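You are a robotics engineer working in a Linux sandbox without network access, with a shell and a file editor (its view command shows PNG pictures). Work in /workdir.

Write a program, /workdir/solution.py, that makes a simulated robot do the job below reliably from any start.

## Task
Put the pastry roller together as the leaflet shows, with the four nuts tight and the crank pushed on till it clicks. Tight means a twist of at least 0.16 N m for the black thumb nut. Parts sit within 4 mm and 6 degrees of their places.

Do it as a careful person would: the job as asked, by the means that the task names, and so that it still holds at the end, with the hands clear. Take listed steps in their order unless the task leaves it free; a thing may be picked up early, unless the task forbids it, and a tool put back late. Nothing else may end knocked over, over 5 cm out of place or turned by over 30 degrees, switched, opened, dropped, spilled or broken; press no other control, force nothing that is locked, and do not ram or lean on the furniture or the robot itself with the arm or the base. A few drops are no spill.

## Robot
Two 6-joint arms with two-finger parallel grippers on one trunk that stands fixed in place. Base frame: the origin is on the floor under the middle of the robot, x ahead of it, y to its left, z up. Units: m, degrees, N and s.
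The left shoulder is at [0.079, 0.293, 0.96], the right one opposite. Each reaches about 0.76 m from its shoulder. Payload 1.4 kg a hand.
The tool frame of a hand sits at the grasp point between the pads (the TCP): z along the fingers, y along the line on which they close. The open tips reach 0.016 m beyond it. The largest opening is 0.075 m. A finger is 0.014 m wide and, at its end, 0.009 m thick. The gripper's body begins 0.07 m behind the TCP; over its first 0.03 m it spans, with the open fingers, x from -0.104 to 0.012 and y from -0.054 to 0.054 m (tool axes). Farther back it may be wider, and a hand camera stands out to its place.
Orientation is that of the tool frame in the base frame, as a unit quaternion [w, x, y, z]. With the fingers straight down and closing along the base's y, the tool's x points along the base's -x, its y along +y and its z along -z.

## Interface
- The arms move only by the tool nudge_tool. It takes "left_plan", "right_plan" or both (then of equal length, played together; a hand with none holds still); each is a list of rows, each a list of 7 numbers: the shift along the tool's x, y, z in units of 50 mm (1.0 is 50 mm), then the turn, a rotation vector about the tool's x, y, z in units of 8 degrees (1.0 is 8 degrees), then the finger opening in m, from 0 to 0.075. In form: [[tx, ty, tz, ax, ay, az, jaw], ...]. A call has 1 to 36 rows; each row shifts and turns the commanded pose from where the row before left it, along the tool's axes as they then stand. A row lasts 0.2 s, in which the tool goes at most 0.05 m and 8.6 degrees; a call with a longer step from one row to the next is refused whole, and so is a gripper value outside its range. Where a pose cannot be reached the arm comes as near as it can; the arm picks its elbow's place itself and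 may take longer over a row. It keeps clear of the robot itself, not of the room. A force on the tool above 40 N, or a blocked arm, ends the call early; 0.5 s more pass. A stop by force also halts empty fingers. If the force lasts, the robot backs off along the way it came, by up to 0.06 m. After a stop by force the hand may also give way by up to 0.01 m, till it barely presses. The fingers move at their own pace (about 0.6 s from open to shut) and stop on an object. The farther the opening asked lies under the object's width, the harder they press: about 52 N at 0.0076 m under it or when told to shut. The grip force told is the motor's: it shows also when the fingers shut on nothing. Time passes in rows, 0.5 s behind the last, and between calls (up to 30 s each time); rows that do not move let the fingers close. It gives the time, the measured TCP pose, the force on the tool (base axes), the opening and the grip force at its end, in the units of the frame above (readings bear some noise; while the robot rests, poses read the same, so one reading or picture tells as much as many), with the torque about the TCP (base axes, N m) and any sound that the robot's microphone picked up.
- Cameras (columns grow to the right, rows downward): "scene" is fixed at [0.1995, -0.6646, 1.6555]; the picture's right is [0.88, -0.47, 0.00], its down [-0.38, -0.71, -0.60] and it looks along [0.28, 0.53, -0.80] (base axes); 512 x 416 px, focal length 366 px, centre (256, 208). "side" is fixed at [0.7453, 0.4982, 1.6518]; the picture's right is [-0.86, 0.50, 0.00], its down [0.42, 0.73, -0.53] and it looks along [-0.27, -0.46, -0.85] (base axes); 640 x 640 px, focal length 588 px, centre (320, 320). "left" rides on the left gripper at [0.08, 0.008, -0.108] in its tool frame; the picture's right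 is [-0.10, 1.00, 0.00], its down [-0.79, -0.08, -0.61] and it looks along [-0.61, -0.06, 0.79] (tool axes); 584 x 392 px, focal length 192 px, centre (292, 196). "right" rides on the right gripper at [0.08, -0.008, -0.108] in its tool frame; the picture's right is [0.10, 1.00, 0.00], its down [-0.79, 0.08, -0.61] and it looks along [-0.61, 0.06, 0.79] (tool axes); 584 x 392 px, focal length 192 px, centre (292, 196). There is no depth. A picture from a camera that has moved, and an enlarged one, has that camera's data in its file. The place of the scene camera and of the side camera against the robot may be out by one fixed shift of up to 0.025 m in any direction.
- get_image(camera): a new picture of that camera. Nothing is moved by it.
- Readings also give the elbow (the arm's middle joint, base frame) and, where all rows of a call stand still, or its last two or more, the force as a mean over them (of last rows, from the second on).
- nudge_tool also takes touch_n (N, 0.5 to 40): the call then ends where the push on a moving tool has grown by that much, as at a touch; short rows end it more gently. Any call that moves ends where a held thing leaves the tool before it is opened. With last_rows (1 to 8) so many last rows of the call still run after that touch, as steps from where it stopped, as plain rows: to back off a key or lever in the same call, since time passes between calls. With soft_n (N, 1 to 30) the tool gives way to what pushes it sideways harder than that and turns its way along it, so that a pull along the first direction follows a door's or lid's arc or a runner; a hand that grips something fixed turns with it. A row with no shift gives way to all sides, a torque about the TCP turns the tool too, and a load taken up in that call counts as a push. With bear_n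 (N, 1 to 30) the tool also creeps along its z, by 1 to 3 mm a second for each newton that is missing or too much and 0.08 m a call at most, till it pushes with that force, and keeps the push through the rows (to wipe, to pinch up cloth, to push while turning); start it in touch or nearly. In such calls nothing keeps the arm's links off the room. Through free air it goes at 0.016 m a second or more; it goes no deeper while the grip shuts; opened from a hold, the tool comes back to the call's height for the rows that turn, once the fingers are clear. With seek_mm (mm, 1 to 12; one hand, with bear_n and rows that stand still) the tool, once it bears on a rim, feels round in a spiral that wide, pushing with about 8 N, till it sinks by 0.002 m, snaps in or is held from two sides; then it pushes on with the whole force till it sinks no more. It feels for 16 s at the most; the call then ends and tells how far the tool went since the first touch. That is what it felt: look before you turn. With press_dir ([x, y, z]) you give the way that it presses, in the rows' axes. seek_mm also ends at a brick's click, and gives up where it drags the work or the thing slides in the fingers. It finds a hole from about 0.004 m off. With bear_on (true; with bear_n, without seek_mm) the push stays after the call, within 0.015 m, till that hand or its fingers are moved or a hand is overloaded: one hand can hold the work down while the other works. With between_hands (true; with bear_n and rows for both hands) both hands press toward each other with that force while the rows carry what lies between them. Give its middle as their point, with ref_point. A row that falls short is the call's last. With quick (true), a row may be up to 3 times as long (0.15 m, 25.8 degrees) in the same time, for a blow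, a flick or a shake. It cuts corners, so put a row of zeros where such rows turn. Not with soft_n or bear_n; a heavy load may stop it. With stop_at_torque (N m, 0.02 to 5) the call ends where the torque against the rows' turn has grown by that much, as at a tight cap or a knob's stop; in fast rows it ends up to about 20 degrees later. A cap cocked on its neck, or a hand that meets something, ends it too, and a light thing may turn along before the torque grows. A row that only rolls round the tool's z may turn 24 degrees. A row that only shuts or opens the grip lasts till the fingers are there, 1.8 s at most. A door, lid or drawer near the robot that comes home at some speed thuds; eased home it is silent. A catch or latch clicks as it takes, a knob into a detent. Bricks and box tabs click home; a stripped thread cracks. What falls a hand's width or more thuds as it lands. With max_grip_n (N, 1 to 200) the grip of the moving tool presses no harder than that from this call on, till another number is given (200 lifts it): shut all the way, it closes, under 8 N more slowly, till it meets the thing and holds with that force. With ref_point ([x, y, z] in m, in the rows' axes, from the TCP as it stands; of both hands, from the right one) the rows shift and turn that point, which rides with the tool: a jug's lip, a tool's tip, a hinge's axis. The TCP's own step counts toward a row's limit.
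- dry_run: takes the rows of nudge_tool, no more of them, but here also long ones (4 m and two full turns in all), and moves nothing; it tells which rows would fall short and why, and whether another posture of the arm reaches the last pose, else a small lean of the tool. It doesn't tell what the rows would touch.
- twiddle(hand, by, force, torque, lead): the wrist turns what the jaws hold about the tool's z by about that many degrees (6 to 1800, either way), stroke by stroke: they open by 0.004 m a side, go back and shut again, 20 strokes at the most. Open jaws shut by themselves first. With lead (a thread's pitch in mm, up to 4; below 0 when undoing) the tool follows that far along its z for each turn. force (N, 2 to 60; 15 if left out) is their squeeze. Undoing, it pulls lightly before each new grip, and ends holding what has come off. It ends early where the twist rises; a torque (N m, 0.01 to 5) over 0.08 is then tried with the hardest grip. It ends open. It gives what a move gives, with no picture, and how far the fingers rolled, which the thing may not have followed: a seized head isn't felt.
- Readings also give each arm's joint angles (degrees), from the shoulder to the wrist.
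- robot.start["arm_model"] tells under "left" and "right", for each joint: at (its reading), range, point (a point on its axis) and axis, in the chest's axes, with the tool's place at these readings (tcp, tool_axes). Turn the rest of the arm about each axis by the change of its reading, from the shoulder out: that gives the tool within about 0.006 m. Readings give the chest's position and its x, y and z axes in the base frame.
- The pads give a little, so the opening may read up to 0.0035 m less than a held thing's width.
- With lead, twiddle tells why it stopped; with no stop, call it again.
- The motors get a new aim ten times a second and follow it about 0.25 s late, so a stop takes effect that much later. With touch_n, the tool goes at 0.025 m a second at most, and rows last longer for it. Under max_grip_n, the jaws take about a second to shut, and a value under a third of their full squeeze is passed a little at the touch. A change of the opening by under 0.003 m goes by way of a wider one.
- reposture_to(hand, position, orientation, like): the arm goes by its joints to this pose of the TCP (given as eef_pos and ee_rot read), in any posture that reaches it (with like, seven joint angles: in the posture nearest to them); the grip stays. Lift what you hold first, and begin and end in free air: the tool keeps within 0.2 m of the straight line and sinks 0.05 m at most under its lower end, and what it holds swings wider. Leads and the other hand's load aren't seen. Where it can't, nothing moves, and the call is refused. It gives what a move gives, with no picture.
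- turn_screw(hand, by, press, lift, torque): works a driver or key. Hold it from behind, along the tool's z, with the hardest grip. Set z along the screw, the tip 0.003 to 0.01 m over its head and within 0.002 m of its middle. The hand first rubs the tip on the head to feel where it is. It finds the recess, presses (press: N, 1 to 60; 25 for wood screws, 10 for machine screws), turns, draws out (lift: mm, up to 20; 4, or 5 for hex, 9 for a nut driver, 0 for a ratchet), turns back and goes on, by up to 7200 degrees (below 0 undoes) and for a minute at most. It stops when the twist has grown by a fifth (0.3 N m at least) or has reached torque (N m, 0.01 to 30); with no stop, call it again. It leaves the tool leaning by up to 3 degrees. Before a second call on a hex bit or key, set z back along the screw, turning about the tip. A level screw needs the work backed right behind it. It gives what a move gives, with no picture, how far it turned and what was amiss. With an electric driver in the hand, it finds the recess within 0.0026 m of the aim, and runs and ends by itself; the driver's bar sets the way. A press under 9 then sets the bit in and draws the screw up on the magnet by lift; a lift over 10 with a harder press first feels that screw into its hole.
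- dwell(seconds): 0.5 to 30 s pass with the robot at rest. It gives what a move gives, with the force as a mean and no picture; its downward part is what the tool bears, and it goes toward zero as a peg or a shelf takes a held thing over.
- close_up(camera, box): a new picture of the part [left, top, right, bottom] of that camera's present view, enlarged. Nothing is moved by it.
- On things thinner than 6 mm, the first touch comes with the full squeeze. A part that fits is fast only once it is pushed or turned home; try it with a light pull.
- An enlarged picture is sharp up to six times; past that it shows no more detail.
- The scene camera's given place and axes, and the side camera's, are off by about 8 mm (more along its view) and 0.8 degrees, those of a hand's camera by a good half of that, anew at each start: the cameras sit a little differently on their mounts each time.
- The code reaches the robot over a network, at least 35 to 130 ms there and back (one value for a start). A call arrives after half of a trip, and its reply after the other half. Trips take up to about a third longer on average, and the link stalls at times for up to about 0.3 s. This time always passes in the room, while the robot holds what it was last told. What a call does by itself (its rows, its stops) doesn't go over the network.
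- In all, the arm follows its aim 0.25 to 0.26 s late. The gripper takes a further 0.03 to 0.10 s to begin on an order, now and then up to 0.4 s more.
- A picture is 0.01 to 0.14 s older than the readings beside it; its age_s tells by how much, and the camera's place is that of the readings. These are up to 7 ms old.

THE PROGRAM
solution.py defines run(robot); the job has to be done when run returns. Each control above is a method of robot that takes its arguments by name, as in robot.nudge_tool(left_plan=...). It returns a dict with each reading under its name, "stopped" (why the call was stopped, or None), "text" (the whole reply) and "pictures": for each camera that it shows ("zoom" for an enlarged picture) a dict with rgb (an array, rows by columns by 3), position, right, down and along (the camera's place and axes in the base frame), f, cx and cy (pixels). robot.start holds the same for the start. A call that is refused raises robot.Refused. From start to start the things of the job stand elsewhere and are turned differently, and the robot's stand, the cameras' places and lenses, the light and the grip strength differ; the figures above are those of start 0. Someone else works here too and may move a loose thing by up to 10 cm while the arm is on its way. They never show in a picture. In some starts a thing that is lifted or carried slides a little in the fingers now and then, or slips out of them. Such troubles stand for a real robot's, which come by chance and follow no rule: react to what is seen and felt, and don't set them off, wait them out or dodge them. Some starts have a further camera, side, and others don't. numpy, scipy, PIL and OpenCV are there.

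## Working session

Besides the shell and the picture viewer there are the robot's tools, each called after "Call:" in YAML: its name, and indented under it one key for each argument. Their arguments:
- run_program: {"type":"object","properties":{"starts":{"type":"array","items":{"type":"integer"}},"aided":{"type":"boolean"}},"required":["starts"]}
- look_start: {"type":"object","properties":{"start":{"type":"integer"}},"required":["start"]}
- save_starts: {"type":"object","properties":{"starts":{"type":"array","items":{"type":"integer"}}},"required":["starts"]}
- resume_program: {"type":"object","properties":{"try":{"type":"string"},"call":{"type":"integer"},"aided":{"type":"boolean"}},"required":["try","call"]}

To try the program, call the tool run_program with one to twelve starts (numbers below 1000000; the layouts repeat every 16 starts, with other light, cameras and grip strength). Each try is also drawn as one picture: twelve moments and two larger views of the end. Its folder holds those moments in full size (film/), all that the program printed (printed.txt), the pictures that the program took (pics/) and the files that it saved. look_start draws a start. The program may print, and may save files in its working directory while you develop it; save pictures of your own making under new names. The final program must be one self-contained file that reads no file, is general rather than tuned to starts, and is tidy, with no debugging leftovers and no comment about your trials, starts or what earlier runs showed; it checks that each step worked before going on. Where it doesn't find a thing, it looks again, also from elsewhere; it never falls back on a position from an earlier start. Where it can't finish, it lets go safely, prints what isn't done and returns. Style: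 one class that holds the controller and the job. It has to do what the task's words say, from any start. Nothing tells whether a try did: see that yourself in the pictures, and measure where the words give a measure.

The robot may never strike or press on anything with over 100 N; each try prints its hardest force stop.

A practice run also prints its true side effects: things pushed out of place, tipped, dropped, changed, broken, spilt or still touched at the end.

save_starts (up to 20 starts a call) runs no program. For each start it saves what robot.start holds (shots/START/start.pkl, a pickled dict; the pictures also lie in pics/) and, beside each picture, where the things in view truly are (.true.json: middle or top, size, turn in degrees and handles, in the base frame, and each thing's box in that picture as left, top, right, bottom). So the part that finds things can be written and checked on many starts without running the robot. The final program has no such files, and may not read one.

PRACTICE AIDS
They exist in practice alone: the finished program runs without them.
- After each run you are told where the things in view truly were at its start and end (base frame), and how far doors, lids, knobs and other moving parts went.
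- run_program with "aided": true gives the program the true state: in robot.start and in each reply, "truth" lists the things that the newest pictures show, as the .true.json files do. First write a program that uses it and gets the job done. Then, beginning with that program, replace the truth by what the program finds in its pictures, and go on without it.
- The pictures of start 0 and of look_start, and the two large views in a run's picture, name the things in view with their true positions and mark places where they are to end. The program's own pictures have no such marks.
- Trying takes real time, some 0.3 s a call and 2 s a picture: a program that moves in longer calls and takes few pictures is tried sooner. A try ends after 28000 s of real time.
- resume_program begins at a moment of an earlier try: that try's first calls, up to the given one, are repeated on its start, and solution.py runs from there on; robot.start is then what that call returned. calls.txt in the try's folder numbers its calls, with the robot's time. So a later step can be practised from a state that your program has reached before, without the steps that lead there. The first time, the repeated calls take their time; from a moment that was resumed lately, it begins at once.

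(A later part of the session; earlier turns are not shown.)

```bash
cd /workdir && dev/L 043_start33 740 900 "settle|stroke|shut" | head -90; ls runs/043_start33 | grep base | tr '\n' ' '
```

```text
[741 1419] glide True off [-1. 1.6 -10.9 0.4 0.4 -0.6] F [-1.5, 0.5, -1.3]
[742 1419] base left pic 742 score 0.56 share 0.41 innov [-0.2 0.9 -0.1 0.2 -0.2 0.1] -> [439.19 -50.92 738.3 -90.36] 
[742 1419] SEATED pan [2.1 -0.4 1.2 -0.1 -1.6 0.9] merits [0.66 0.62 0.35 0.32 0.46 0.48 0.3 0.25]
[742 1419] DUMP 15
[742 1419] STEP 15 feed table
[746 1433] sight feed table pic 746 merit 0.66 score 0.66 share 1.00 moved [-0.4 3.4 -3.2 0.5 0.1 -0.2] 
[746 1433] PICK feed table right cost 3.1 skew 0 gap 74 tool [517.3 -243.1 824.4 -113.7 167.7] grip [-2.3 0. 85.7]
[751 1440] glide True off [-2.5 -0.7 -4.8 -0.5 0.3 0.2] F [0.4, 0.0, -1.9]
[752 1440] inspect feed table pic 752 merit 0.63 score 0.63 share 0.94 gap 52.9 moved [-0.6 -0.1 -1.3 -0.2 -0.4 0.4] 
[754 1445] inspect feed table pic 754 merit 0.72 score 0.75 share 0.94 gap 52.9 moved [0.2 0. -0.4 -0.1 -0.1 -0.1] 
[755 1445] base right pic 755 score 0.56 share 0.36 innov [-1.7 -1.3 -0.7 -0.1 0.5 0.1] -> [438.86 -50.84 738.4 -90.36] 
[758 1447] inspect feed table pic 758 merit 0.68 score 0.72 share 0.94 gap 52.9 moved [-0.1 -0. 0. -0.1 0. 0. ] 
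[759 1447] base right pic 759 score 0.56 share 0.37 innov [-1. -0.4 -0. -0.2 0.4 -0. ] -> [438.87 -50.73 738.44 -90.36] 
[760 1448] ENTER True aim [0. -77.7 20. 180. 0. ] at [0.4 -78.8 20.9 179.9 0.1] F [1.49 -2. 3. ]
[761 1449] release feed table [-0.3 -79.1 21.2 179.9 0.5]
[764 1451] base right pic 764 score 0.53 share 0.46 innov [-1.1 0.1 0.9 -0.1 0.5 -0.1] -> [438.89 -50.56 738.49 -90.37] 
[764 1451] SEATED feed table [-0.1 1.6 -0.5 -0.2 -0. 0.4] merits [0.71 0.7 0.69 0.34 0.23 0.24 0.25 0.24]
[764 1451] DUMP 16
[764 1451] STEP 16 crank
[768 1463] sight crank pic 768 merit 0.62 score 0.62 share 1.00 moved [-0.2 -6.8 2.5 -1.2 -0.4 -0.1] 
[768 1463] PICK crank right cost 9.4 skew 8 gap 43 tool [545.8 -450.9 763.5 93.2 175.5] grip [44. 50. 11.]
[774 1469] inspect crank pic 774 merit 0.60 score 0.60 share 0.89 gap 20.9 moved [0.1 0.7 -1.2 3.6 0.1 -1. ] 
[776 1472] inspect crank pic 776 merit 0.65 score 0.65 share 0.92 gap 20.9 moved [-0.3 0.7 0.6 2.6 -0.1 0.9] 
[777 1472] base right pic 777 score 0.67 share 0.07 innov [-0.9 -0.2 -0.3 -0. -0. 0.1] -> [438.89 -50.56 738.49 -90.37] FAILED
[777 1472] SETBACK the base is not where it was
[780 1478] base right pic 780 score 0.67 share 0.58 innov [4.4 -3.7 0.5 0.1 -0.1 -2.4] -> [438.1 -48.34 738.51 -90.12] 
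[782 1487] release crank [235.9 38.4 19.2 -15.2 1.7]
[784 1490] glide True off [3.5 -0.8 3.7 -0.6 -0. 0.1] F [-0.8, -0.5, -1.4]
[785 1490] sight crank pic 785 merit 0.62 score 0.62 share 1.00 moved [-1.1 0.5 -2. -1.4 -2.2 -0.2] 
[785 1490] STEP 16 crank
[788 1493] sight crank pic 788 merit 0.60 score 0.60 share 1.00 moved [-2.1 -1.7 0.5 -1. -0.1 0.2] 
[788 1493] PICK crank right cost 3.7 skew 0 gap 42 tool [512.3 -336.8 762.8 75. 175.1] grip [44. 50. 11.]
[795 1501] inspect crank pic 795 merit 0.63 score 0.63 share 0.84 gap 20.8 moved [-0.9 0.1 -0.9 0.1 -0.9 0.7] 
[797 1503] inspect crank pic 797 merit 0.69 score 0.70 share 0.89 gap 20.8 moved [-0.1 -0.1 0. 0.1 0.1 0.2] 
[798 1503] base right pic 798 score 0.59 share 0.09 innov [1. 0.3 -0.2 0. 0.1 -0.1] -> [438.07 -49.12 738.58 -90.21] 
[801 1506] inspect crank pic 801 merit 0.66 score 0.67 share 0.89 gap 20.8 moved [0. 0. 0. 0.1 -0. -0. ] 
[802 1506] base right pic 802 score 0.57 share 0.07 innov [-0.4 -0.5 0.1 -0. 0.2 -0.1] -> [438.07 -49.12 738.58 -90.21] FAILED
[802 1506] SETBACK the base is not where it was
[805 1512] base right pic 805 score 0.68 share 0.57 innov [3.7 -4.4 0.2 -0. 0. -2.4] -> [437.79 -47.96 738.6 -90.06] 
[807 1520] release crank [236.8 23.6 19.2 0.3 1.8]
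[810 1522] sight crank pic 810 merit 0.63 score 0.63 share 1.00 moved [-0.7 1.5 -1.4 -1.1 -1.6 0.2] 
[810 1522] STEP 16 crank
[813 1526] sight crank pic 813 merit 0.62 score 0.62 share 1.00 moved [-0.5 -0. -0.2 -1.2 -0.5 -0.1] 
[813 1526] PICK crank right cost 3.5 skew 0 gap 42 tool [512.3 -327.4 762.6 90.2 175.2] grip [44. 50. 11.]
[818 1532] glide True off [-0.6 0.8 -5.1 0.2 -0.1 -0.1] F [1.6, -0.4, -1.4]
[819 1532] inspect crank pic 819 merit 0.63 score 0.63 share 0.86 gap 20.6 moved [0.1 -0. -0.6 0.8 -0.8 -0.5] 
[821 1535] inspect crank pic 821 merit 0.70 score 0.71 share 0.87 gap 20.6 moved [-0.1 0. -0.1 0.1 0.2 0.1] 
[822 1535] base right pic 822 score 0.54 share 0.10 innov [1.5 0.6 -0.5 0. 0. -0.2] -> [437.8 -49.11 738.67 -90.24] 
[824 1536] inspect crank pic 824 merit 0.68 score 0.69 share 0.87 gap 20.6 moved [0. 0. -0.1 -0. -0. -0. ] 
[825 1536] base right pic 825 score 0.60 share 0.08 innov [-0.1 0.4 0.6 -0. 0.3 -0.3] -> [437.8 -49.11 738.67 -90.24] FAILED
[825 1536] SETBACK the base is not where it was
[828 1542] base right pic 828 score 0.70 share 0.57 innov [4.2 -4.8 0.3 0. -0.1 -2.5] -> [437.16 -47.99 738.69 -90.17] 
[830 1550] release crank [236.3 26.7 16.8 15. 1.7]
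[833 1552] sight crank pic 833 merit 0.62 score 0.62 share 1.00 moved [0.1 4.1 -1.4 -1.5 -1.8 -0.1] 
[833 1552] STEP 16 crank
[836 1555] sight crank pic 836 merit 0.61 score 0.61 share 1.00 moved [-2.3 -0.7 0. -1.5 -0.6 0.2] 
[836 1555] PICK crank right cost 3.9 skew 0 gap 42 tool [523.1 -310.9 762.5 105.2 174.4] grip [44. 50. 11.]
[841 1562] glide True off [-1.9 0.5 -5.1 0.3 -0.2 0. ] F [-0.4, -0.4, -1.9]
[842 1562] inspect crank pic 842 merit 0.59 score 0.59 share 0.89 gap 20.8 moved [0.4 -0.1 -0.9 0.5 -0.6 -0.8] 
[844 1564] inspect crank pic 844 merit 0.70 score 0.71 share 0.91 gap 20.8 moved [-0.2 -0.1 0.1 0. 0.3 0.1] 
[845 1564] base right pic 845 score 0.56 share 0.11 innov [1.7 0.1 -0.1 -0. 0. -0.2] -> [437. -49.21 738.85 -90.32] 
[847 1566] glide True off [-2.9 -0.1 -4.5 0.9 -0.1 0.2] F [-0.9, -0.7, 0.5]
[850 1567] inspect crank pic 850 merit 0.67 score 0.68 share 0.91 gap 20.8 moved [0. 0. -0.1 -0.2 0. -0.1] 
[851 1567] base right pic 851 score 0.57 share 0.08 innov [-0.5 0.4 0.8 -0. 0.3 -0.2] -> [437. -49.21 738.85 -90.32] FAILED
[851 1567] SETBACK the base is not where it was
[854 1573] base right pic 854 score 0.69 share 0.56 innov [5. -4.5 0.1 0. -0. -2.4] -> [437.62 -49.07 738.85 -90.14] 
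[856 1582] release crank [220.2 21.2 19.7 14.8 2.2]
[858 1584] glide True off [3.6 0.4 6.3 -0.8 -0.1 0. ] F [1.0, -0.2, -0.8]
[859 1584] sight crank pic 859 merit 0.62 score 0.62 share 1.00 moved [-1.6 -0.8 -1.3 -1.2 -1.6 -0.3] 
[859 1584] STEP 16 crank
[862 1588] sight crank pic 862 merit 0.59 score 0.59 share 1.00 moved [-1. 0. -0.6 -1.8 -0.8 0. ] 
[862 1588] PICK crank right cost 3.9 skew 0 gap 42 tool [518.8 -296.9 762.4 104.9 174.4] grip [44. 50. 11.]
[869 1594] inspect crank pic 869 merit 0.62 score 0.62 share 0.84 gap 20.5 moved [-0.7 0.1 -0.5 0.5 -0.9 0.6] 
[871 1596] inspect crank pic 871 merit 0.67 score 0.68 share 0.84 gap 20.5 moved [-0. -0.2 0.6 -1. -0.8 -0. ] 
[872 1596] base right pic 872 score 0.58 share 0.11 innov [0.4 -0.1 -0.6 -0.1 0. -0.2] -> [437.48 -49.43 738.85 -90.29] 
[877 1600] inspect crank pic 877 merit 0.68 score 0.69 share 0.84 gap 20.5 moved [0. -0.1 -0.1 -0.4 -0. -0.1] 
[878 1600] base right pic 878 score 0.55 share 0.14 innov [1.1 0.9 -1. -0.1 -0. -0.2] -> [437.72 -49.95 738.72 -90.42] 
[879 1602] ENTER True aim [87. -0. 75. -0. 0.] at [89.5 -1. 75.2 -0.2 0.1] F [0.72 -1.89 -0.7 ]
[880 1603] glide True off [-0.9 -5.9 -0.2 0.1 -0.1 0.1] F [-1.2, -1.4, 0.7]
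[881 1604] glide True off [-1.2 -10.9 0.1 0.2 -0.8 0.2] F [-1.2, -3.9, -0.6]
[882 1605] NOTE heard snap
[882 1605] glide True off [-1.2 -14.8 0.6 0.3 -1.5 0.1] F [-1.8, -4.0, 1.2]
[882 1605] PUSH True 18 mm F [4.01 -1.77 1.2 ]
[883 1607] release crank [88.1 0.7 74.1 -0.4 1.5]
[887 1613] base right pic 887 score 0.58 share 0.57 innov [0.4 -0.3 0.2 0.1 -0. 0.2] -> [437.52 -50.06 738.77 -90.34] 
[887 1613] SEATED crank [2.6 -1. 0.3 -87.9 0.1 -0.6] merits [0.29 0.27 0.32 0.32 0.41 0.41 0.64 0.52 0.52 0.3 0.33 0.33]
[887 1613] DUMP 17
[889 1619] END cpu 113 mem 547
o0108_base.jpg o0221_base.jpg o0335_base.jpg o0342_base.jpg o0722_base.jpg o0777_base.jpg o0802_base.jpg o0825_base.jpg o0851_base.jpg 
```

```bash
cd /workdir && dev/L 043_start44 790 830 "settle|stroke|shut" | head -40; echo; dev/L 043_start45 715 900 "settle|stroke|shut|base right pic.*score 0.[5-9]|base left pic.*score 0.[5-9]" | head -120
```

```text
[790 1544] inspect crank pic 790 merit 0.65 score 0.65 share 0.81 gap 20.4 moved [0.4 0. -1.3 1.1 -0.6 0.4] 
[793 1555] inspect crank pic 793 merit 0.69 score 0.69 share 0.88 gap 20.4 moved [-0.2 -0.1 0.2 0.2 0.1 0.1] 
[794 1555] base right pic 794 score 0.60 share 0.09 innov [-0.4 -1.6 -0.9 -0.1 -0.1 -0. ] -> [312.45 -60.85 741.73 81.5 ] 
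[797 1558] glide True off [2. 4.9 5.5 0.3 -1.2 -0.1] F [3.4, 5.0, -0.6]
[799 1558] inspect crank pic 799 merit 0.69 score 0.69 share 0.89 gap 20.4 moved [-0. 0. 0.1 0.2 -0.1 0. ] 
[800 1558] base right pic 800 score 0.63 share 0.08 innov [-0.1 -1. -0.2 -0.1 -0.1 0.1] -> [312.45 -60.85 741.73 81.5 ] FAILED
[800 1558] SETBACK the base is not where it was
[803 1565] base right pic 803 score 0.25 share 0.67 innov [3.9 14.2 1.8 0.3 0.2 -1.8] -> [314. -28. 741.73 -96.92] FAILED
[809 1574] base right pic 809 score 0.21 share 0.98 innov [4.2 7.9 -3. -0.2 0. 4.5] -> [642. -84. 741.73 -23.08] FAILED
[813 1581] SETBACK the base was not found
[816 1584] base right pic 816 score 0.75 share 0.56 innov [0.6 -5.5 -0.3 0. 0. -1.4] -> [311.76 -60.03 741.73 81.63] 
[818 1594] release crank [-198. -104.4 16.9 -156.8 2.2]
[821 1596] sight crank pic 821 merit 0.62 score 0.62 share 1.00 moved [1. 1.2 -1.3 -1.4 -1.9 0.2] 
[821 1596] STEP 16 crank
[824 1600] sight crank pic 824 merit 0.61 score 0.61 share 1.00 moved [-2.1 0.3 0.8 -1.1 -0.3 0.2] 
[824 1600] PICK crank right cost 5.0 skew 0 gap 42 tool [444.9 -290.4 766.5 105.5 175. ] grip [37. 50. 11.]
[830 1607] inspect crank pic 830 merit 0.64 score 0.66 share 0.89 gap 20.6 moved [-0.3 -0.2 -0.3 0.8 -0.8 -0.7] 

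[716 1558] glide True off [-0.6 0.1 -5.4 -0.5 0.6 0.1] F [0.5, -0.8, -2.6]
[717 1558] inspect feed table pic 717 merit 0.65 score 0.66 share 0.97 gap 53.1 moved [0.7 0. -0.1 -0.2 0.2 0.1] 
[719 1561] inspect feed table pic 719 merit 0.64 score 0.69 share 0.97 gap 53.1 moved [0.1 0.2 -0.3 -0. 0.1 -0.1] 
[724 1564] inspect feed table pic 724 merit 0.65 score 0.70 share 0.97 gap 53.1 moved [0. -0. 0.1 0.1 0. 0. ] 
[726 1566] ENTER True aim [-0.1 -77.7 15. 0. 0. ] at [-0.1 -77.6 17.5 -0.1 0.2] F [-1.6 -1.07 0.3 ]
[727 1567] release feed table [0.8 -76.8 19.2 0. 0.5]
[730 1570] SEATED feed table [-2. 0.5 -0.2 0.3 0.6 0.5] merits [0.61 0.63 0.38 0.34 0.27 0.23 0.27 0.28]
[730 1570] DUMP 16
[730 1570] STEP 16 crank
[733 1578] sight crank pic 733 merit 0.54 score 0.54 share 1.00 moved [-0.3 -5.1 -1. -2.2 -2.2 -0.1] 
[733 1578] PICK crank right cost 14.0 skew 8 gap 43 tool [484.4 -601.6 763.2 90.2 162.6] grip [41.7 50. 10.7]
[734 1580] glide True off [-0.2 -0.6 -5.4 0.7 0.5 0.1] F [2.0, -2.0, -0.6]
[739 1585] inspect crank pic 739 merit 0.49 score 0.51 share 0.92 gap 21.2 moved [0.4 1.6 -0.2 5. 0.7 -0.7] 
[741 1591] inspect crank pic 741 merit 0.36 score 0.55 share 0.00 gap 21.2 moved [10.2 -0. 2.5 -0.1 -7.4 0.1] FAILED
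[741 1591] SETBACK the crank does not sit in the hand as it should
[743 1598] release crank [117.1 160.6 18.4 46.9 1.9]
[745 1601] glide True off [2.6 2. 6.5 0.4 -0.9 -0.4] F [0.1, 0.7, 0.1]
[746 1601] sight crank pic 746 merit 0.65 score 0.65 share 1.00 moved [-0.3 -0.5 -2.2 -0.8 -1.5 -0. ] 
[746 1601] STEP 16 crank
[749 1604] sight crank pic 749 merit 0.66 score 0.66 share 1.00 moved [0.6 0.5 0.3 -0.7 -0.6 -0. ] 
[749 1604] PICK crank right cost 8.0 skew 0 gap 42 tool [405.1 61.5 763.8 -104. 162.5] grip [34.7 50. 10.7]
[755 1612] inspect crank pic 755 merit 0.52 score 0.52 share 0.86 gap 20.6 moved [0.1 -0.1 0.6 0.3 -0.8 -1.5] 
[757 1615] inspect crank pic 757 merit 0.49 score 0.53 share 0.17 gap 20.6 moved [-2.3 0.4 -6.4 0.6 11.5 0.1] 
[763 1620] inspect crank pic 763 merit 0.58 score 0.90 share 0.00 gap 20.6 moved [1.5 -0.1 3.7 -0.1 -4.9 -0.1] 
[765 1621] glide True off [2.8 0.9 4.7 0.1 -0.7 0. ] F [-0.6, -0.3, 0.2]
[768 1623] inspect crank pic 768 merit 0.59 score 0.90 share 0.00 gap 20.6 moved [1.2 -0.1 2.6 -0. -1.3 -0.1] 
[772 1625] inspect crank pic 772 merit 0.51 score 0.78 share 0.00 gap 20.6 moved [-1.7 -0.1 1.9 -0. -3. -0.2] 
[776 1629] ENTER True aim [86.9 0. 75. -0. 7.5] at [100.1 -0.9 80.2 -0. 7.6] F [6.49 0.04 -0.99]
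[778 1630] inspect crank pic 778 merit 0.00 score 0.00 share 0.00 gap 20.6 moved [0. -0. 0. 0. 0. -0.] FAILED
[778 1630] SETBACK the crank does not sit in the hand as it should
[780 1636] release crank [115.7 159.2 15.5 46.8 1.9]
[783 1639] sight crank pic 783 merit 0.67 score 0.67 share 1.00 moved [-3. 0.3 -1.4 -0.9 -1.5 -0.1] 
[783 1639] STEP 16 crank
[786 1642] sight crank pic 786 merit 0.65 score 0.65 share 1.00 moved [1.3 1.6 -0.7 -0.5 -0.6 0.4] 
[786 1642] PICK crank right cost 8.1 skew 0 gap 42 tool [402.5 59.8 763.6 -103.7 162.5] grip [34.7 50. 10.7]
[792 1650] glide True off [-2. -2.4 -4.1 -0.1 0.4 -0.1] F [0.6, 0.9, -1.0]
[793 1650] inspect crank pic 793 merit 0.56 score 0.57 share 0.86 gap 20.5 moved [1.3 -0. 0.7 0.7 -0.6 -1. ] 
[795 1653] inspect crank pic 795 merit 0.78 score 0.79 share 0.29 gap 20.5 moved [-1. 0.5 1.7 0. -1.9 -0.2] 
[799 1655] inspect crank pic 799 merit 0.52 score 0.63 share 0.19 gap 20.5 moved [-1.1 0.2 1.6 0.1 -0.2 -0.1] 
[802 1657] inspect crank pic 802 merit 0.55 score 0.66 share 0.20 gap 20.5 moved [-0.3 0.1 0.8 0.2 -0.7 0.2] 
[805 1658] inspect crank pic 805 merit 0.61 score 0.72 share 0.19 gap 20.5 moved [-0. 0.2 -0. 0.3 0.1 -0.1] 
[811 1664] ENTER True aim [86.9 0. 75. -0. 0. ] at [93.5 1.4 71.8 0.3 1.6] F [3.48 -0.5 -0.9 ]
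[813 1665] inspect crank pic 813 merit 0.43 score 0.53 share 0.19 gap 20.5 moved [0.5 -0.2 -0.9 0. -0.2 0. ] 
[815 1672] ENTER True aim [86.9 0. 75. -0. 0. ] at [102.3 -1.3 78.1 0.3 3.4] F [4.82 -0.31 -1.3 ]
[817 1673] inspect crank pic 817 merit 0.38 score 0.50 share 0.21 gap 20.5 moved [-0.3 0.2 0.8 -0. 0.3 -0.2] 
[819 1680] ENTER True aim [86.9 0. 75. -0. 0. ] at [102.5 -1.3 79.9 0.4 3.7] F [3.96 -0.87 -0.4 ]
[821 1681] inspect crank pic 821 merit 0.53 score 0.64 share 0.19 gap 20.5 moved [-0.3 0.1 0.6 0. -0.2 -0.1] 
[823 1690] ENTER True aim [86.9 0. 75. -0. 0. ] at [103.8 -1.1 79.8 0.4 4.1] F [5.18 -0.28 -1.21]
[825 1691] inspect crank pic 825 merit 0.44 score 0.53 share 0.20 gap 20.5 moved [-0.4 -0. 0.6 0.2 -0.4 0.5] 
[828 1701] ENTER True aim [86.9 0. 75. -0. 0. ] at [102.7 -0.5 81.3 0.1 4.3] F [5.42 0.17 -0.01]
[830 1702] inspect crank pic 830 merit 0.45 score 0.53 share 0.20 gap 20.5 moved [0.1 0.1 0.2 -0.2 -0.4 -0.1] 
[833 1713] ENTER True aim [86.9 0. 75. -0. 0. ] at [103.7 -2.5 80.5 0.1 3.8] F [5.1 -0.02 -1.21]
[834 1714] SETBACK the crank does not go in
[836 1721] release crank [104.1 170.1 15.7 76.9 1.7]
[839 1724] sight crank pic 839 merit 0.62 score 0.62 share 1.00 moved [-3.1 -1.9 -2.1 -0.4 -1.6 2. ] 
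[839 1724] STEP 16 crank
[842 1728] sight crank pic 842 merit 0.64 score 0.64 share 1.00 moved [-2. -1.1 0.7 -1. -0.7 -0.3] 
[842 1728] PICK crank right cost 8.1 skew 0 gap 42 tool [376. 29.1 765.4 -72.3 162.5] grip [34.7 50. 10.7]
[848 1735] inspect crank pic 848 merit 0.58 score 0.58 share 0.86 gap 20.4 moved [-0.6 -0.1 0.4 0.9 -0.2 -1.6] 
[850 1740] inspect crank pic 850 merit 0.42 score 0.51 share 0.09 gap 20.4 moved [-3.1 0.2 -0.4 -0. 4.5 -0.4] 
[855 1744] inspect crank pic 855 merit 0.57 score 0.88 share 0.00 gap 20.3 moved [0.4 -0.1 0.3 -0. -0.3 -0.1] 
[857 1746] ENTER True aim [86.9 0. 75. -0. 7.5] at [92.6 -0.3 79.9 0. 7.4] F [3.37 0.34 -1.99]
[859 1747] inspect crank pic 859 merit 0.00 score 0.00 share 0.00 gap 20.3 moved [-0. 0. 0. 0. 0. 0.] FAILED
[859 1747] SETBACK the crank does not sit in the hand as it should
[861 1756] release crank [157.2 175.8 18.4 92.1 2. ]
[864 1758] sight crank pic 864 merit 0.55 score 0.55 share 1.00 moved [-0.3 -0.2 -1.4 -0.8 -1.8 -0. ] 
[864 1758] STEP 16 crank
[867 1762] sight crank pic 867 merit 0.56 score 0.56 share 1.00 moved [0.8 0.5 0.2 -0.6 -0.4 0. ] 
[867 1762] PICK crank right cost 8.0 skew 0 gap 42 tool [413.6 49.7 765.5 -59. 162.5] grip [34.7 50. 10.7]
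[873 1769] inspect crank pic 873 merit 0.54 score 0.54 share 0.86 gap 20.6 moved [2.8 0.2 -0.3 0.2 0.2 0.7] 
[875 1774] inspect crank pic 875 merit 0.44 score 0.47 share 0.11 gap 20.6 moved [-9.6 0.1 4.9 0.4 5.4 -0. ] 
[877 1776] glide True off [2.6 0.9 5.5 0.1 -0.3 -0.4] F [4.1, 0.3, -0.7]
[880 1778] inspect crank pic 880 merit 0.00 score 0.00 share 0.00 gap 20.6 moved [0. 0. -0. -0. -0. -0.] FAILED
[880 1778] SETBACK the crank does not sit in the hand as it should
[882 1785] release crank [76.3 184. 18.2 46.8 2. ]
[885 1788] sight crank pic 885 merit 0.64 score 0.64 share 1.00 moved [-7.5 0.1 -1.2 -1.3 -1.9 0.7] 
[885 1788] STEP 16 crank
[888 1792] sight crank pic 888 merit 0.66 score 0.66 share 1.00 moved [0.3 1.1 -1.8 -0.1 -0.3 0.1] 
[888 1792] PICK crank right cost 8.0 skew 0 gap 42 tool [356.5 54.1 763.7 -103.2 162.5] grip [34.7 50. 10.7]
[893 1798] glide True off [3.1 -1.5 -4. 0.4 0.1 -0.2] F [0.4, 1.3, -2.6]
[894 1798] inspect crank pic 894 merit 0.55 score 0.55 share 0.84 gap 20.4 moved [0.6 0. 0.1 1.1 -0.7 -1.9] 
[896 1802] inspect crank pic 896 merit 0.61 score 0.74 share 0.06 gap 20.4 moved [0.2 0.1 -0.2 -0.1 -0.5 -0.3] 
[899 1804] inspect crank pic 899 merit 0.46 score 0.70 share 0.00 gap 20.4 moved [-3.2 0. -4.6 -0. -4.5 -0. ] 
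```

```bash
cd /workdir && cat mont.py; ls runs/043_start45 | grep -E "o07[4-9]|o08" | tr '\n' ' '; python3 - <<'E'
import cv2,numpy as np
fs=['o0755_hand','o0757_hand','o0795_hand','o0799_hand']
ims=[cv2.imread(f'/workdir/runs/043_start45/{f}.jpg') for f in fs]
print([i.shape for i in ims])
cv2.imwrite('/tmp/m.png',np.vstack([np.hstack(ims[:2]),np.hstack(ims[2:])]))
E
```

```text
import sys, cv2, numpy as np
def mont(files, out, cols=2, scale=1.0):
    ims=[cv2.imread(f) if isinstance(f,str) else f for f in files]
    if scale!=1: ims=[cv2.resize(i,None,fx=scale,fy=scale,interpolation=cv2.INTER_CUBIC if scale>1 else cv2.INTER_AREA) for i in ims]
    h=max(i.shape[0] for i in ims); w=max(i.shape[1] for i in ims)
    rows=(len(ims)+cols-1)//cols
    o=np.zeros((rows*h,cols*w,3),np.uint8)
    for k,i in enumerate(ims):
        o[(k//cols)*h:(k//cols)*h+i.shape[0],(k%cols)*w:(k%cols)*w+i.shape[1]]=i
    cv2.imwrite(out,o)
if __name__=='__main__':
    mont(sys.argv[4:],sys.argv[1],int(sys.argv[2]),float(sys.argv[3]))
o0741_hand.jpg o0746_sight.jpg o0749_sight.jpg o0755_hand.jpg o0757_hand.jpg o0763_hand.jpg o0768_hand.jpg o0772_hand.jpg o0778_hand.jpg o0783_sight.jpg o0786_sight.jpg o0793_hand.jpg o0795_hand.jpg o0799_hand.jpg o0802_hand.jpg o0805_hand.jpg o0813_hand.jpg o0817_hand.jpg o0821_hand.jpg o0825_hand.jpg o0830_hand.jpg o0839_sight.jpg o0842_sight.jpg o0848_hand.jpg o0850_hand.jpg o0855_hand.jpg o0859_hand.jpg o0864_sight.jpg o0867_sight.jpg o0873_hand.jpg o0875_hand.jpg o0880_hand.jpg o0885_sight.jpg o0888_sight.jpg o0894_hand.jpg o0896_hand.jpg o0899_hand.jpg [(392, 584, 3), (392, 584, 3), (392, 584, 3), (392, 584, 3)]
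```

View /tmp/m.png

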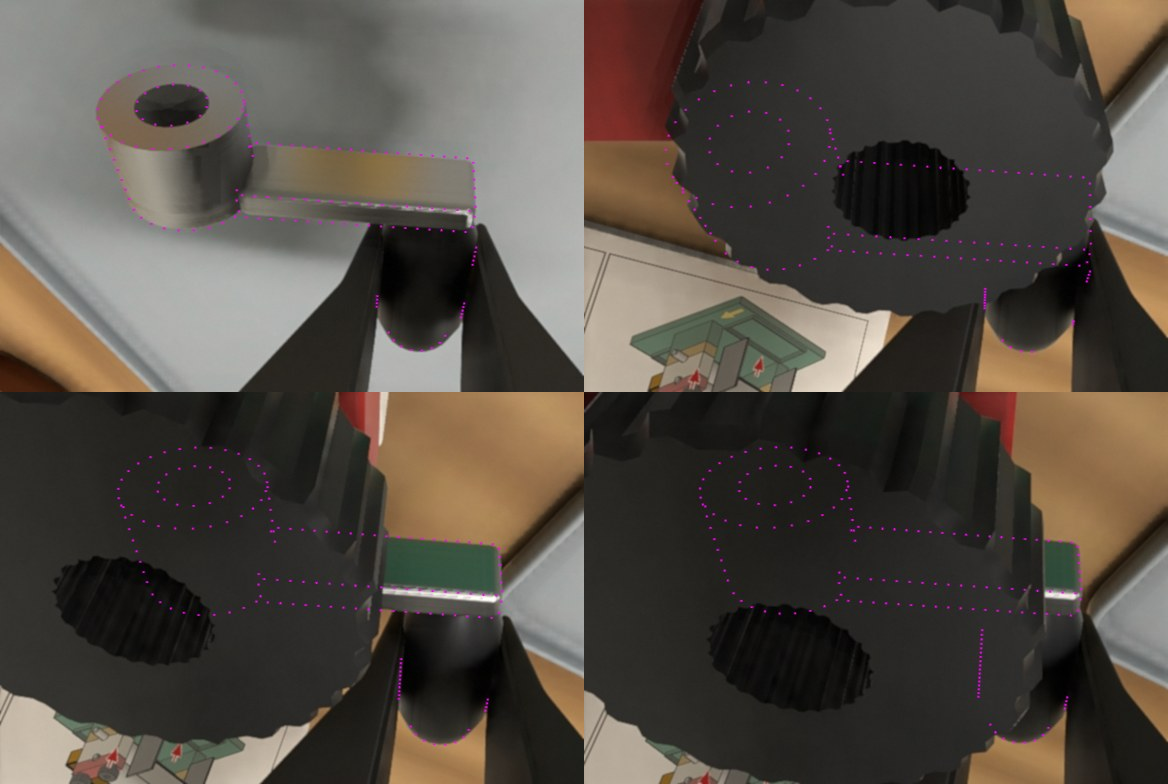

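```bash
cd /workdir && dev/L 043_start63 860 1100 "settle|stroke|shut" | cut -c1-150 | head -100
```

```text
[861 1860] sight crank pic 861 merit 0.57 score 0.57 share 0.82 moved [-0.1 -0.5 -1.4 -0.4 0. 0. ] 
[861 1860] PICK crank right cost 25.7 skew 0 gap 40 tool [483. -442.3 775.2 134.9 176.6] grip [10. -1.2 13.9]
[866 1866] inspect crank pic 866 merit 0.73 score 0.73 share 0.72 gap 19.1 moved [-1.7 0.2 -2.1 0.6 -0.1 -0.8] 
[868 1872] release crank [-142.3 187.7 16.5 19.7 2.1]
[870 1874] glide True off [2.2 -0.5 5.1 -0.5 -0.6 -0. ] F [-0.6, -0.3, -1.1]
[871 1874] sight crank pic 871 merit 0.57 score 0.58 share 0.86 moved [-2. 1.6 0.8 -0.4 -0. -0.5] 
[874 1883] sight crank pic 874 merit 0.56 score 0.56 share 0.93 moved [-1. 0.2 -2.3 -2.1 -1.8 -0.6] 
[877 1886] sight crank pic 877 merit 0.54 score 0.54 share 0.99 moved [2.3 -0.4 -0.3 -0.5 -1.3 -0.1] 
[877 1886] PICK crank right cost 13.2 skew 0 gap 42 tool [480.9 -498.4 768. -168. 160.1] grip [54.4 50. 10.3]
[884 1895] inspect crank pic 884 merit 0.68 score 0.68 share 0.77 gap 21.4 moved [0.2 0.3 -1.3 0.6 0.1 0.5] 
[885 1900] NOTE right hand out of reach, approached as far as the arm can row 23 (row 23: the arm would meet the robot's body; short by 0.005 m and 0.
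[886 1901] drive failed right [34.7 -20.6 141. 52. 29.7 30.7] [34.71 -14.52 149.7 37.76 30.27 30.72]
[886 1901] SETBACK the arm did not get to where it had to go
[889 1914] release crank [92.9 -305.1 18.5 124.8 1.7]
[891 1916] glide True off [1.3 1. 4.7 0.6 -0.2 -0.3] F [1.3, 1.2, -0.6]
[892 1916] sight crank pic 892 merit 0.60 score 0.60 share 0.98 moved [-1.7 2.1 1.5 -2.4 -0.6 1. ] 
[892 1916] STEP 16 crank
[896 1936] sight crank pic 896 merit 0.59 score 0.59 share 1.00 moved [1.6 -1.9 -5.9 -0.5 -0.1 -0.5] 
[896 1936] PICK crank left cost 38.4 skew 0 gap 40 tool [329.9 66.4 771.5 30.6 177.4] grip [10. -1.2 13.9]
[902 1943] inspect crank pic 902 merit 0.74 score 0.74 share 0.96 gap 19.3 moved [0.8 -0.2 -0.3 -1. -1.5 0.2] 
[904 1953] release crank [21.4 -312.3 14.8 -85.3 1.8]
[907 1956] sight crank pic 907 merit 0.60 score 0.60 share 1.00 moved [0.3 1.2 -1.8 -0.5 -0.7 0.4] 
[910 1962] sight crank pic 910 merit 0.50 score 0.50 share 0.97 moved [-3. -0.5 -3.7 -2. -0.5 0.2] 
[910 1962] PICK crank left cost 17.3 skew 8 gap 43 tool [349.4 126.2 762.7 91.9 158.4] grip [54.4 50. 10.3]
[915 1969] glide True off [-3. 1.4 -5.9 0.7 0.5 -0.3] F [-0.1, 0.4, -1.4]
[916 1969] inspect crank pic 916 merit 0.56 score 0.56 share 0.74 gap 21.5 moved [5.1 -0.3 -6.9 -0.7 -2.1 3.2] 
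[918 1974] release crank [16.7 -280. 22.1 -85.3 2. ]
[921 1977] sight crank pic 921 merit 0.56 score 0.56 share 1.00 moved [-1.1 -4.8 -7.9 -2.3 -1.2 2.8] 
[924 1983] sight crank pic 924 merit 0.54 score 0.54 share 0.96 moved [1.7 -0.5 -0.1 -0.2 -0.5 0.1] 
[924 1983] PICK crank left cost 16.1 skew 8 gap 43 tool [353.2 97.1 764.5 94.2 158.7] grip [54.4 50. 10.3]
[929 1990] glide True off [-3. 1.6 -4.6 0.6 0.5 -0.3] F [0.2, 0.9, -1.2]
[930 1990] inspect crank pic 930 merit 0.57 score 0.57 share 0.70 gap 21.2 moved [-0.2 -1.1 -1.1 -6.2 0.1 3. ] 
[932 1995] inspect crank pic 932 merit 0.64 score 0.68 share 0.76 gap 21.2 moved [-0.3 -0.4 0.2 -1. 0.7 -0.2] 
[933 1995] base left pic 933 score 0.50 share 0.39 innov [-0.6 2. 2.2 0.5 0. -0. ] -> [394.68 -236.57 743.06 175.26] 
[937 1998] inspect crank pic 937 merit 0.63 score 0.67 share 0.77 gap 21.2 moved [-0. 0.1 -0.2 0.1 0.3 0.2] 
[938 1998] base left pic 938 score 0.51 share 0.41 innov [0.2 0.9 0.4 0.4 -0. -0. ] -> [394.64 -236.62 743.17 175.23] 
[940 1999] inspect crank pic 940 merit 0.64 score 0.68 share 0.77 gap 21.2 moved [-0.1 -0. 0.3 -0.1 -0.2 -0.1] 
[941 1999] base left pic 941 score 0.50 share 0.41 innov [-0.3 0.6 0.8 0.3 0.1 0.1] -> [394.64 -236.73 743.19 175.23] 
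[942 2002] ENTER True aim [87. -0. 75. 0. 15.] at [96.7 0.2 73.7 -0.3 14.4] F [2.9 -3.57 0.82]
[944 2003] inspect crank pic 944 merit 0.65 score 0.69 share 0.76 gap 21.2 moved [-0.1 -0.1 0.3 -0.2 -0.2 -0.1] 
[945 2003] base left pic 945 score 0.53 share 0.39 innov [0.1 -0.4 1. 0.2 0.1 0.2] -> [394.57 -236.74 743.39 175.25] 
[946 2010] ENTER True aim [87. -0. 75. 0. 15.] at [96.2 1.8 71.3 -0.3 14.6] F [1.67 -0.77 0. ]
[948 2011] inspect crank pic 948 merit 0.66 score 0.70 share 0.76 gap 21.2 moved [-0. -0.1 0.2 -0.1 -0.1 -0.1] 
[949 2011] base left pic 949 score 0.53 share 0.37 innov [-0.9 -0.1 0.2 0.3 0. 0.2] -> [394.72 -236.79 743.36 175.31] 
[952 2013] inspect crank pic 952 merit 0.65 score 0.68 share 0.76 gap 21.2 moved [-0.1 0.1 -0.1 0. 0.3 0. ] 
[953 2013] base left pic 953 score 0.52 share 0.40 innov [-1. -0.3 0.3 0.2 0. -0. ] -> [394.9 -236.76 743.38 175.27] 
[954 2019] ENTER True aim [87. -0. 75. 0. 15.] at [93.9 1.4 73.6 -0.4 15. ] F [2.75 -2.88 -0.89]
[956 2020] inspect crank pic 956 merit 0.66 score 0.70 share 0.76 gap 21.2 moved [0.2 -0.1 0.1 -0.3 -1.3 -0.2] 
[957 2020] base left pic 957 score 0.51 share 0.42 innov [0.3 1.3 1.1 0.3 -0. 0. ] -> [394.82 -236.96 743.39 175.27] 
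[961 2023] inspect crank pic 961 merit 0.67 score 0.71 share 0.76 gap 21.2 moved [-0. 0. -0. 0. 0. -0.] 
[962 2023] base left pic 962 score 0.52 share 0.39 innov [-2.3 0. 1.8 0.3 0.1 0. ] -> [395.18 -237.11 743.34 175.25] 
[963 2032] ENTER True aim [87. -0.1 75. 0. 15. ] at [95.9 1.1 72.9 -0.9 14.6] F [3.15 -2.95 0.62]
[965 2033] inspect crank pic 965 merit 0.65 score 0.68 share 0.76 gap 21.2 moved [0. -0. -0.1 -0. -0.4 -0. ] 
[966 2033] base left pic 966 score 0.51 share 0.40 innov [0.5 0.6 0.8 0.1 -0. 0. ] -> [395.07 -237.23 743.37 175.25] 
[968 2034] inspect crank pic 968 merit 0.66 score 0.70 share 0.76 gap 21.2 moved [0.1 -0.1 0.1 -0.1 -0.2 -0.1] 
[969 2034] base left pic 969 score 0.52 share 0.40 innov [1.8 1.1 -0.3 0.1 -0.1 -0.1] -> [394.74 -237.3 743.45 175.23] 
[971 2044] ENTER True aim [87. -0.1 75. 0. 15. ] at [96.1 0.1 70.5 -0.8 14.2] F [3.08 -3.25 -0.6 ]
[973 2045] inspect crank pic 973 merit 0.64 score 0.68 share 0.76 gap 21.2 moved [0.4 0.1 -0.7 0.2 -0.2 0.2] 
[974 2045] base left pic 974 score 0.55 share 0.40 innov [0.1 -0.1 1.2 0. 0.1 0. ] -> [394.65 -237.35 743.47 175.23] 
[975 2046] glide True off [-0.8 2.7 -5.8 -0.5 0.3 0.1] F [0.3, 0.5, -0.7]
[978 2048] inspect crank pic 978 merit 0.64 score 0.68 share 0.76 gap 21.2 moved [0.1 -0. -0.2 0.1 0.1 0. ] 
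[979 2048] base left pic 979 score 0.53 share 0.40 innov [-1.3 -0.9 0.2 0.1 0.1 0.1] -> [394.89 -237.19 743.5 175.25] 
[981 2058] ENTER True aim [87. -0.1 75. 0. 15. ] at [97. 1.1 73.7 -0.5 14.6] F [3.23 -2.65 -0.19]
[982 2059] SETBACK the crank does not go in
[984 2068] release crank [32.7 -279.3 20.3 -115.3 2. ]
[987 2070] sight crank pic 987 merit 0.61 score 0.61 share 0.97 moved [-4. -0.4 -2.8 -3.4 -0.9 0.7] 
[987 2070] STEP 16 crank
[990 2076] sight crank pic 990 merit 0.63 score 0.63 share 1.00 moved [-0. -0.8 0.5 -0.8 -0.4 0.1] 
[990 2076] PICK crank left cost 15.0 skew 8 gap 43 tool [367.7 113.4 766.3 61.7 151.2] grip [55.5 50. 9.8]
[996 2082] inspect crank pic 996 merit 0.53 score 0.53 share 0.82 gap 21.4 moved [2.5 -1. -3.8 -4. 1. 4.1] 
[998 2088] release crank [4.9 -283.5 18.3 -85.3 1.8]
[1001 2090] sight crank pic 1001 merit 0.56 score 0.56 share 1.00 moved [-3.2 0.6 -2.9 -2.4 -0.5 1.7] 
[1004 2099] sight crank pic 1004 merit 0.62 score 0.62 share 1.00 moved [2.7 0.7 -1. 0.7 -0.4 -1. ] 
[1004 2099] PICK crank left cost 62.0 skew 0 gap 40 tool [413. 54.2 770.3 -179.3 176.2] grip [10. 0. 11.]
[1010 2106] inspect crank pic 1010 merit 0.62 score 0.62 share 0.95 gap 19.1 moved [-1. -0.2 0.3 -1.1 -1.5 -0.5] 
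[1012 2111] release crank [49.6 -280.1 17. -115.3 1.9]
[1015 2114] sight crank pic 1015 merit 0.66 score 0.66 share 1.00 moved [-2.4 4.3 -0.1 -2.7 1.9 -2.5] 
[1018 2122] sight crank pic 1018 merit 0.60 score 0.60 share 1.00 moved [-2.1 -2. -0.1 -1. -2.4 1.9] 
[1018 2122] PICK crank left cost 17.6 skew 8 gap 35 tool [351. 115.2 765.6 60.8 150.3] grip [55.5 50. 9.8]
[1024 2128] inspect crank pic 1024 merit 0.55 score 0.55 share 0.81 gap 21.6 moved [2.3 -1.2 -2.1 -5.1 0.5 4. ] 
[1026 2134] release crank [1.4 -254.8 17.4 -70. 1.8]
[1029 2136] sight crank pic 1029 merit 0.57 score 0.57 share 1.00 moved [-0. -0.1 -1.7 -2. -0.4 1.2] 
[1033 2151] sight crank pic 1033 merit 0.56 score 0.57 share 0.88 moved [1.7 -3.1 -1.1 -0.7 -1.6 -0.3] 
[1033 2151] PICK crank right cost 17.7 skew 15 gap 48 tool [353.8 54.1 767.9 119.8 166.1] grip [53.3 50. 10.7]
[1040 2159] inspect crank pic 1040 merit 0.64 score 0.64 share 0.73 gap 21.2 moved [-0.4 0.1 -1.6 -0.1 0.9 -0.7] 
[1042 2169] release crank [110.8 -305.4 20.2 124.8 1.7]
[1045 2172] sight crank pic 1045 merit 0.63 score 0.63 share 0.93 moved [-2.8 -0.6 0.8 -2.8 -0.1 0.6] 
[1045 2172] SETBACK the crank cannot be brought to its place
[1045 2172] STEP 16 crank
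[1048 2180] sight crank pic 1048 merit 0.66 score 0.66 share 0.82 moved [-1.1 -0.7 -0.4 -0.7 -0.9 0.4] 
[1048 2180] PICK crank right cost 16.2 skew 8 gap 43 tool [376.8 57.7 768.5 -58.4 165.7] grip [53.3 50. 10.7]
[1054 2187] inspect crank pic 1054 merit 0.63 score 0.63 share 0.70 gap 21.4 moved [2.5 -1.1 -3.1 -6.3 0.8 1.5] 
[1056 2194] release crank [114.8 -349.1 19.6 79.7 2.3]
[1059 2196] sight crank pic 1059 merit 0.62 score 0.62 share 0.97 moved [-3.2 -2.8 -0.1 -3.1 0. 1.1] 
[1062 2204] sight crank pic 1062 merit 0.63 score 0.63 share 0.84 moved [1. 0.8 -1.1 -0.7 -0.1 -0. ] 
[1062 2204] PICK crank right cost 16.4 skew 8 gap 43 tool [344. 59. 767.5 -103.3 164.9] grip [53.3 50. 10.7]
[1067 2210] inspect crank pic 1067 merit 0.60 score 0.60 share 0.60 gap 21.1 moved [0.8 -1. -2.7 -5.3 1.7 3.2] 
[1069 2217] release crank [94.5 -306.5 21. 124.6 2. ]
[1072 2219] sight crank pic 1072 merit 0.64 score 0.64 share 0.93 moved [-2.5 1.1 -0.7 -3. -0.8 0.8] 
[1075 2228] sight crank pic 1075 merit 0.67 score 0.67 share 0.82 moved [-1.3 -1.4 -0.5 -0.6 -0.3 0.5] 
```

```bash
cd /workdir/runs/043_start63 && ls | grep -E "o09[3-8]" | tr '\n' ' '; python3 ../../mont.py /tmp/m.png 2 1 o0940_hand.jpg o0941_base.jpg o0968_hand.jpg o0930_hand.jpg
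```

```text
o0930_hand.jpg o0932_hand.jpg o0933_base.jpg o0937_hand.jpg o0940_hand.jpg o0944_hand.jpg o0948_hand.jpg o0952_hand.jpg o0956_hand.jpg o0961_hand.jpg o0965_hand.jpg o0968_hand.jpg o0973_hand.jpg o0978_hand.jpg o0987_sight.jpg [ WARN:0@0.013] global loadsave.cpp:275 findDecoder imread_('o0941_base.jpg'): can't open/read file: check file path/integrity
Traceback (most recent call last):
  File "/workdir/runs/043_start63/../../mont.py", line 12, in <module>
    mont(sys.argv[4:],sys.argv[1],int(sys.argv[2]),float(sys.argv[3]))
    ~~~~^^^^^^^^^^^^^^^^^^^^^^^^^^^^^^^^^^^^^^^^^^^^^^^^^^^^^^^^^^^^^^
  File "/workdir/runs/043_start63/../../mont.py", line 5, in mont
    h=max(i.shape[0] for i in ims); w=max(i.shape[1] for i in ims)
  File "/workdir/runs/043_start63/../../mont.py", line 5, in <genexpr>
    h=max(i.shape[0] for i in ims); w=max(i.shape[1] for i in ims)
          ^^^^^^^
AttributeError: 'NoneType' object has no attribute 'shape'
```

View /tmp/m.png

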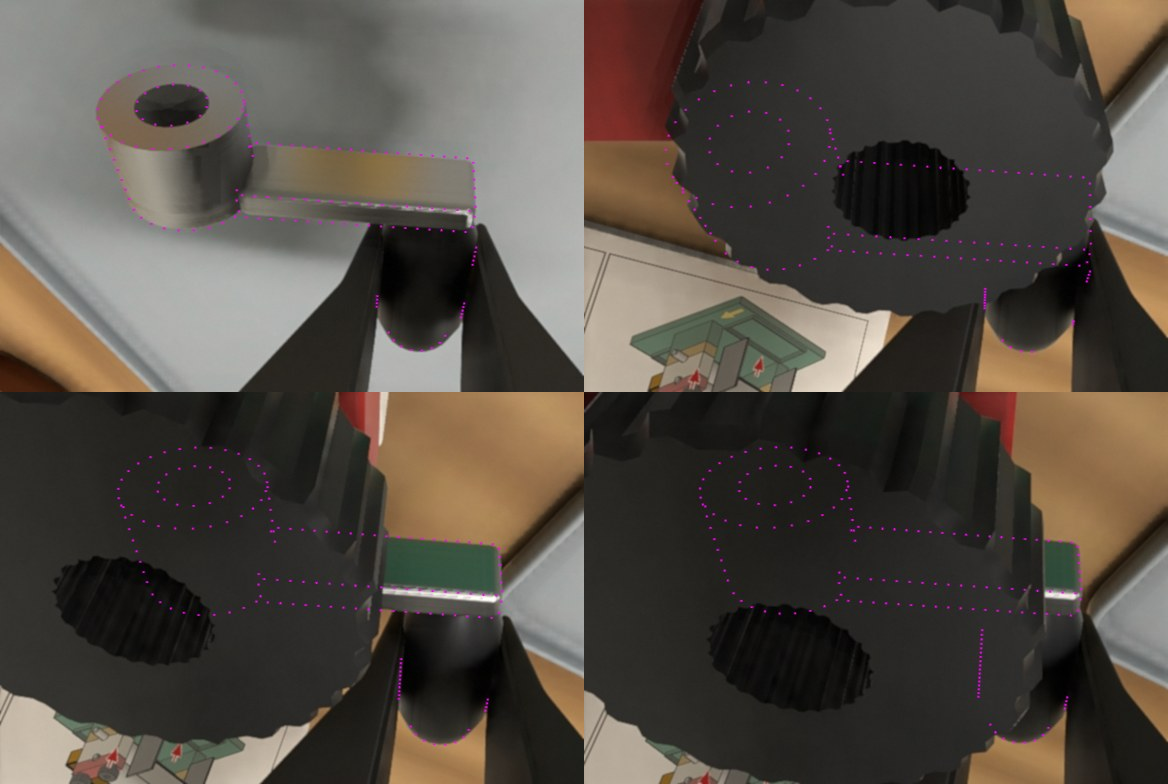

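```bash
cd /workdir/runs/043_start63 && python3 ../../mont.py /tmp/m.png 2 1 o0940_hand.jpg o0933_base.jpg o0968_hand.jpg o0930_hand.jpg; ls; ls pics | wc -l
```

```text
back1045.pkl
back1098.pkl
back1155.pkl
back120.pkl
back176.pkl
back190.pkl
back203.pkl
back428.pkl
back886.pkl
back982.pkl
calls.txt
film.png
joints.txt
log.txt
o0065_sight.jpg
o0073_hand.jpg
o0075_hand.jpg
o0078_hand.jpg
o0085_seat.jpg
o0088_sight.jpg
o0096_hand.jpg
o0098_hand.jpg
o0101_hand.jpg
o0104_hand.jpg
o0111_seat.jpg
o0115_sight.jpg
o0129_sight.jpg
o0134_hand.jpg
o0139_sight.jpg
o0144_sight.jpg
o0150_hand.jpg
o0152_hand.jpg
o0155_hand.jpg
o0161_seat.jpg
o0165_sight.jpg
o0179_sight.jpg
o0193_sight.jpg
o0206_sight.jpg
o0219_sight.jpg
o0222_sight.jpg
o0236_sight.jpg
o0242_hand.jpg
o0247_sight.jpg
o0252_sight.jpg
o0257_hand.jpg
o0260_hand.jpg
o0265_hand.jpg
o0271_seat.jpg
o0274_sight.jpg
o0279_hand.jpg
o0284_sight.jpg
o0288_sight.jpg
o0295_hand.jpg
o0297_hand.jpg
o0300_hand.jpg
o0306_seat.jpg
o0310_sight.jpg
o0316_hand.jpg
o0318_hand.jpg
o0321_hand.jpg
o0324_hand.jpg
o0330_seat.jpg
o0333_sight.jpg
o0338_hand.jpg
o0343_sight.jpg
o0348_sight.jpg
o0355_hand.jpg
o0358_hand.jpg
o0362_hand.jpg
o0366_hand.jpg
o0372_seat.jpg
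o0375_sight.jpg
o0380_hand.jpg
o0382_hand.jpg
o0386_hand.jpg
o0392_seat.jpg
o0395_sight.jpg
o0403_hand.jpg
o0405_hand.jpg
o0408_hand.jpg
o0412_hand.jpg
o0415_hand.jpg
o0419_hand.jpg
o0425_seat.jpg
o0428_sight.jpg
o0439_sight.jpg
o0446_hand.jpg
o0448_hand.jpg
o0451_hand.jpg
o0455_hand.jpg
o0461_seat.jpg
o0464_sight.jpg
o0469_hand.jpg
o0471_hand.jpg
o0475_hand.jpg
o0483_base.jpg
o0483_seat.jpg
o0533_seat.jpg
o0536_sight.jpg
o0542_hand.jpg
o0544_hand.jpg
o0547_hand.jpg
o0555_seat.jpg
o0559_base.jpg
o0607_seat.jpg
o0610_sight.jpg
o0616_hand.jpg
o0618_hand.jpg
o0624_hand.jpg
o0629_hand.jpg
o0637_seat.jpg
o0696_seat.jpg
o0700_sight.jpg
o0705_hand.jpg
o0710_sight.jpg
o0714_sight.jpg
o0719_hand.jpg
o0722_hand.jpg
o0725_hand.jpg
o0733_seat.jpg
o0794_seat.jpg
o0797_sight.jpg
o0803_hand.jpg
o0805_hand.jpg
o0811_seat.jpg
o0814_sight.jpg
o0820_hand.jpg
o0822_hand.jpg
o0825_hand.jpg
o0831_base.jpg
o0831_seat.jpg
o0834_sight.jpg
o0839_hand.jpg
o0844_sight.jpg
o0847_sight.jpg
o0853_hand.jpg
o0858_sight.jpg
o0861_sight.jpg
o0866_hand.jpg
o0871_sight.jpg
o0874_sight.jpg
o0877_sight.jpg
o0884_hand.jpg
o0892_sight.jpg
o0896_sight.jpg
o0902_hand.jpg
o0907_sight.jpg
o0910_sight.jpg
o0916_hand.jpg
o0921_sight.jpg
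o0924_sight.jpg
o0930_hand.jpg
o0932_hand.jpg
o0933_base.jpg
o0937_hand.jpg
o0940_hand.jpg
o0944_hand.jpg
o0948_hand.jpg
o0952_hand.jpg
o0956_hand.jpg
o0961_hand.jpg
o0965_hand.jpg
o0968_hand.jpg
o0973_hand.jpg
o0978_hand.jpg
o0987_sight.jpg
o0990_sight.jpg
o0996_hand.jpg
o1001_sight.jpg
o1004_sight.jpg
o1010_hand.jpg
o1015_sight.jpg
o1018_sight.jpg
o1024_hand.jpg
o1029_sight.jpg
o1033_sight.jpg
o1040_hand.jpg
o1045_sight.jpg
o1048_sight.jpg
o1054_hand.jpg
o1059_sight.jpg
o1062_sight.jpg
o1067_hand.jpg
o1072_sight.jpg
o1075_sight.jpg
o1080_hand.jpg
o1085_sight.jpg
o1088_sight.jpg
o1093_hand.jpg
o1098_sight.jpg
o1101_sight.jpg
o1108_hand.jpg
o1113_sight.jpg
o1116_sight.jpg
o1123_hand.jpg
o1128_sight.jpg
o1131_sight.jpg
o1137_hand.jpg
o1142_sight.jpg
o1145_sight.jpg
o1150_hand.jpg
o1155_sight.jpg
o1158_sight.jpg
o1164_hand.jpg
o1169_sight.jpg
o1172_sight.jpg
o1178_hand.jpg
o1183_sight.jpg
o1186_sight.jpg
o1192_hand.jpg
o1197_sight.jpg
o1200_sight.jpg
o1206_hand.jpg
o1211_sight.jpg
printed.txt
s0.pkl
s1.pkl
s10.pkl
s11.pkl
s12.pkl
s13.pkl
s14.pkl
s15.pkl
s16.pkl
s2.pkl
s3.pkl
s4.pkl
s5.pkl
s6.pkl
s7.pkl
s8.pkl
s9.pkl
shots.txt
solution.py
0ls: cannot access 'pics': No such file or directory
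```

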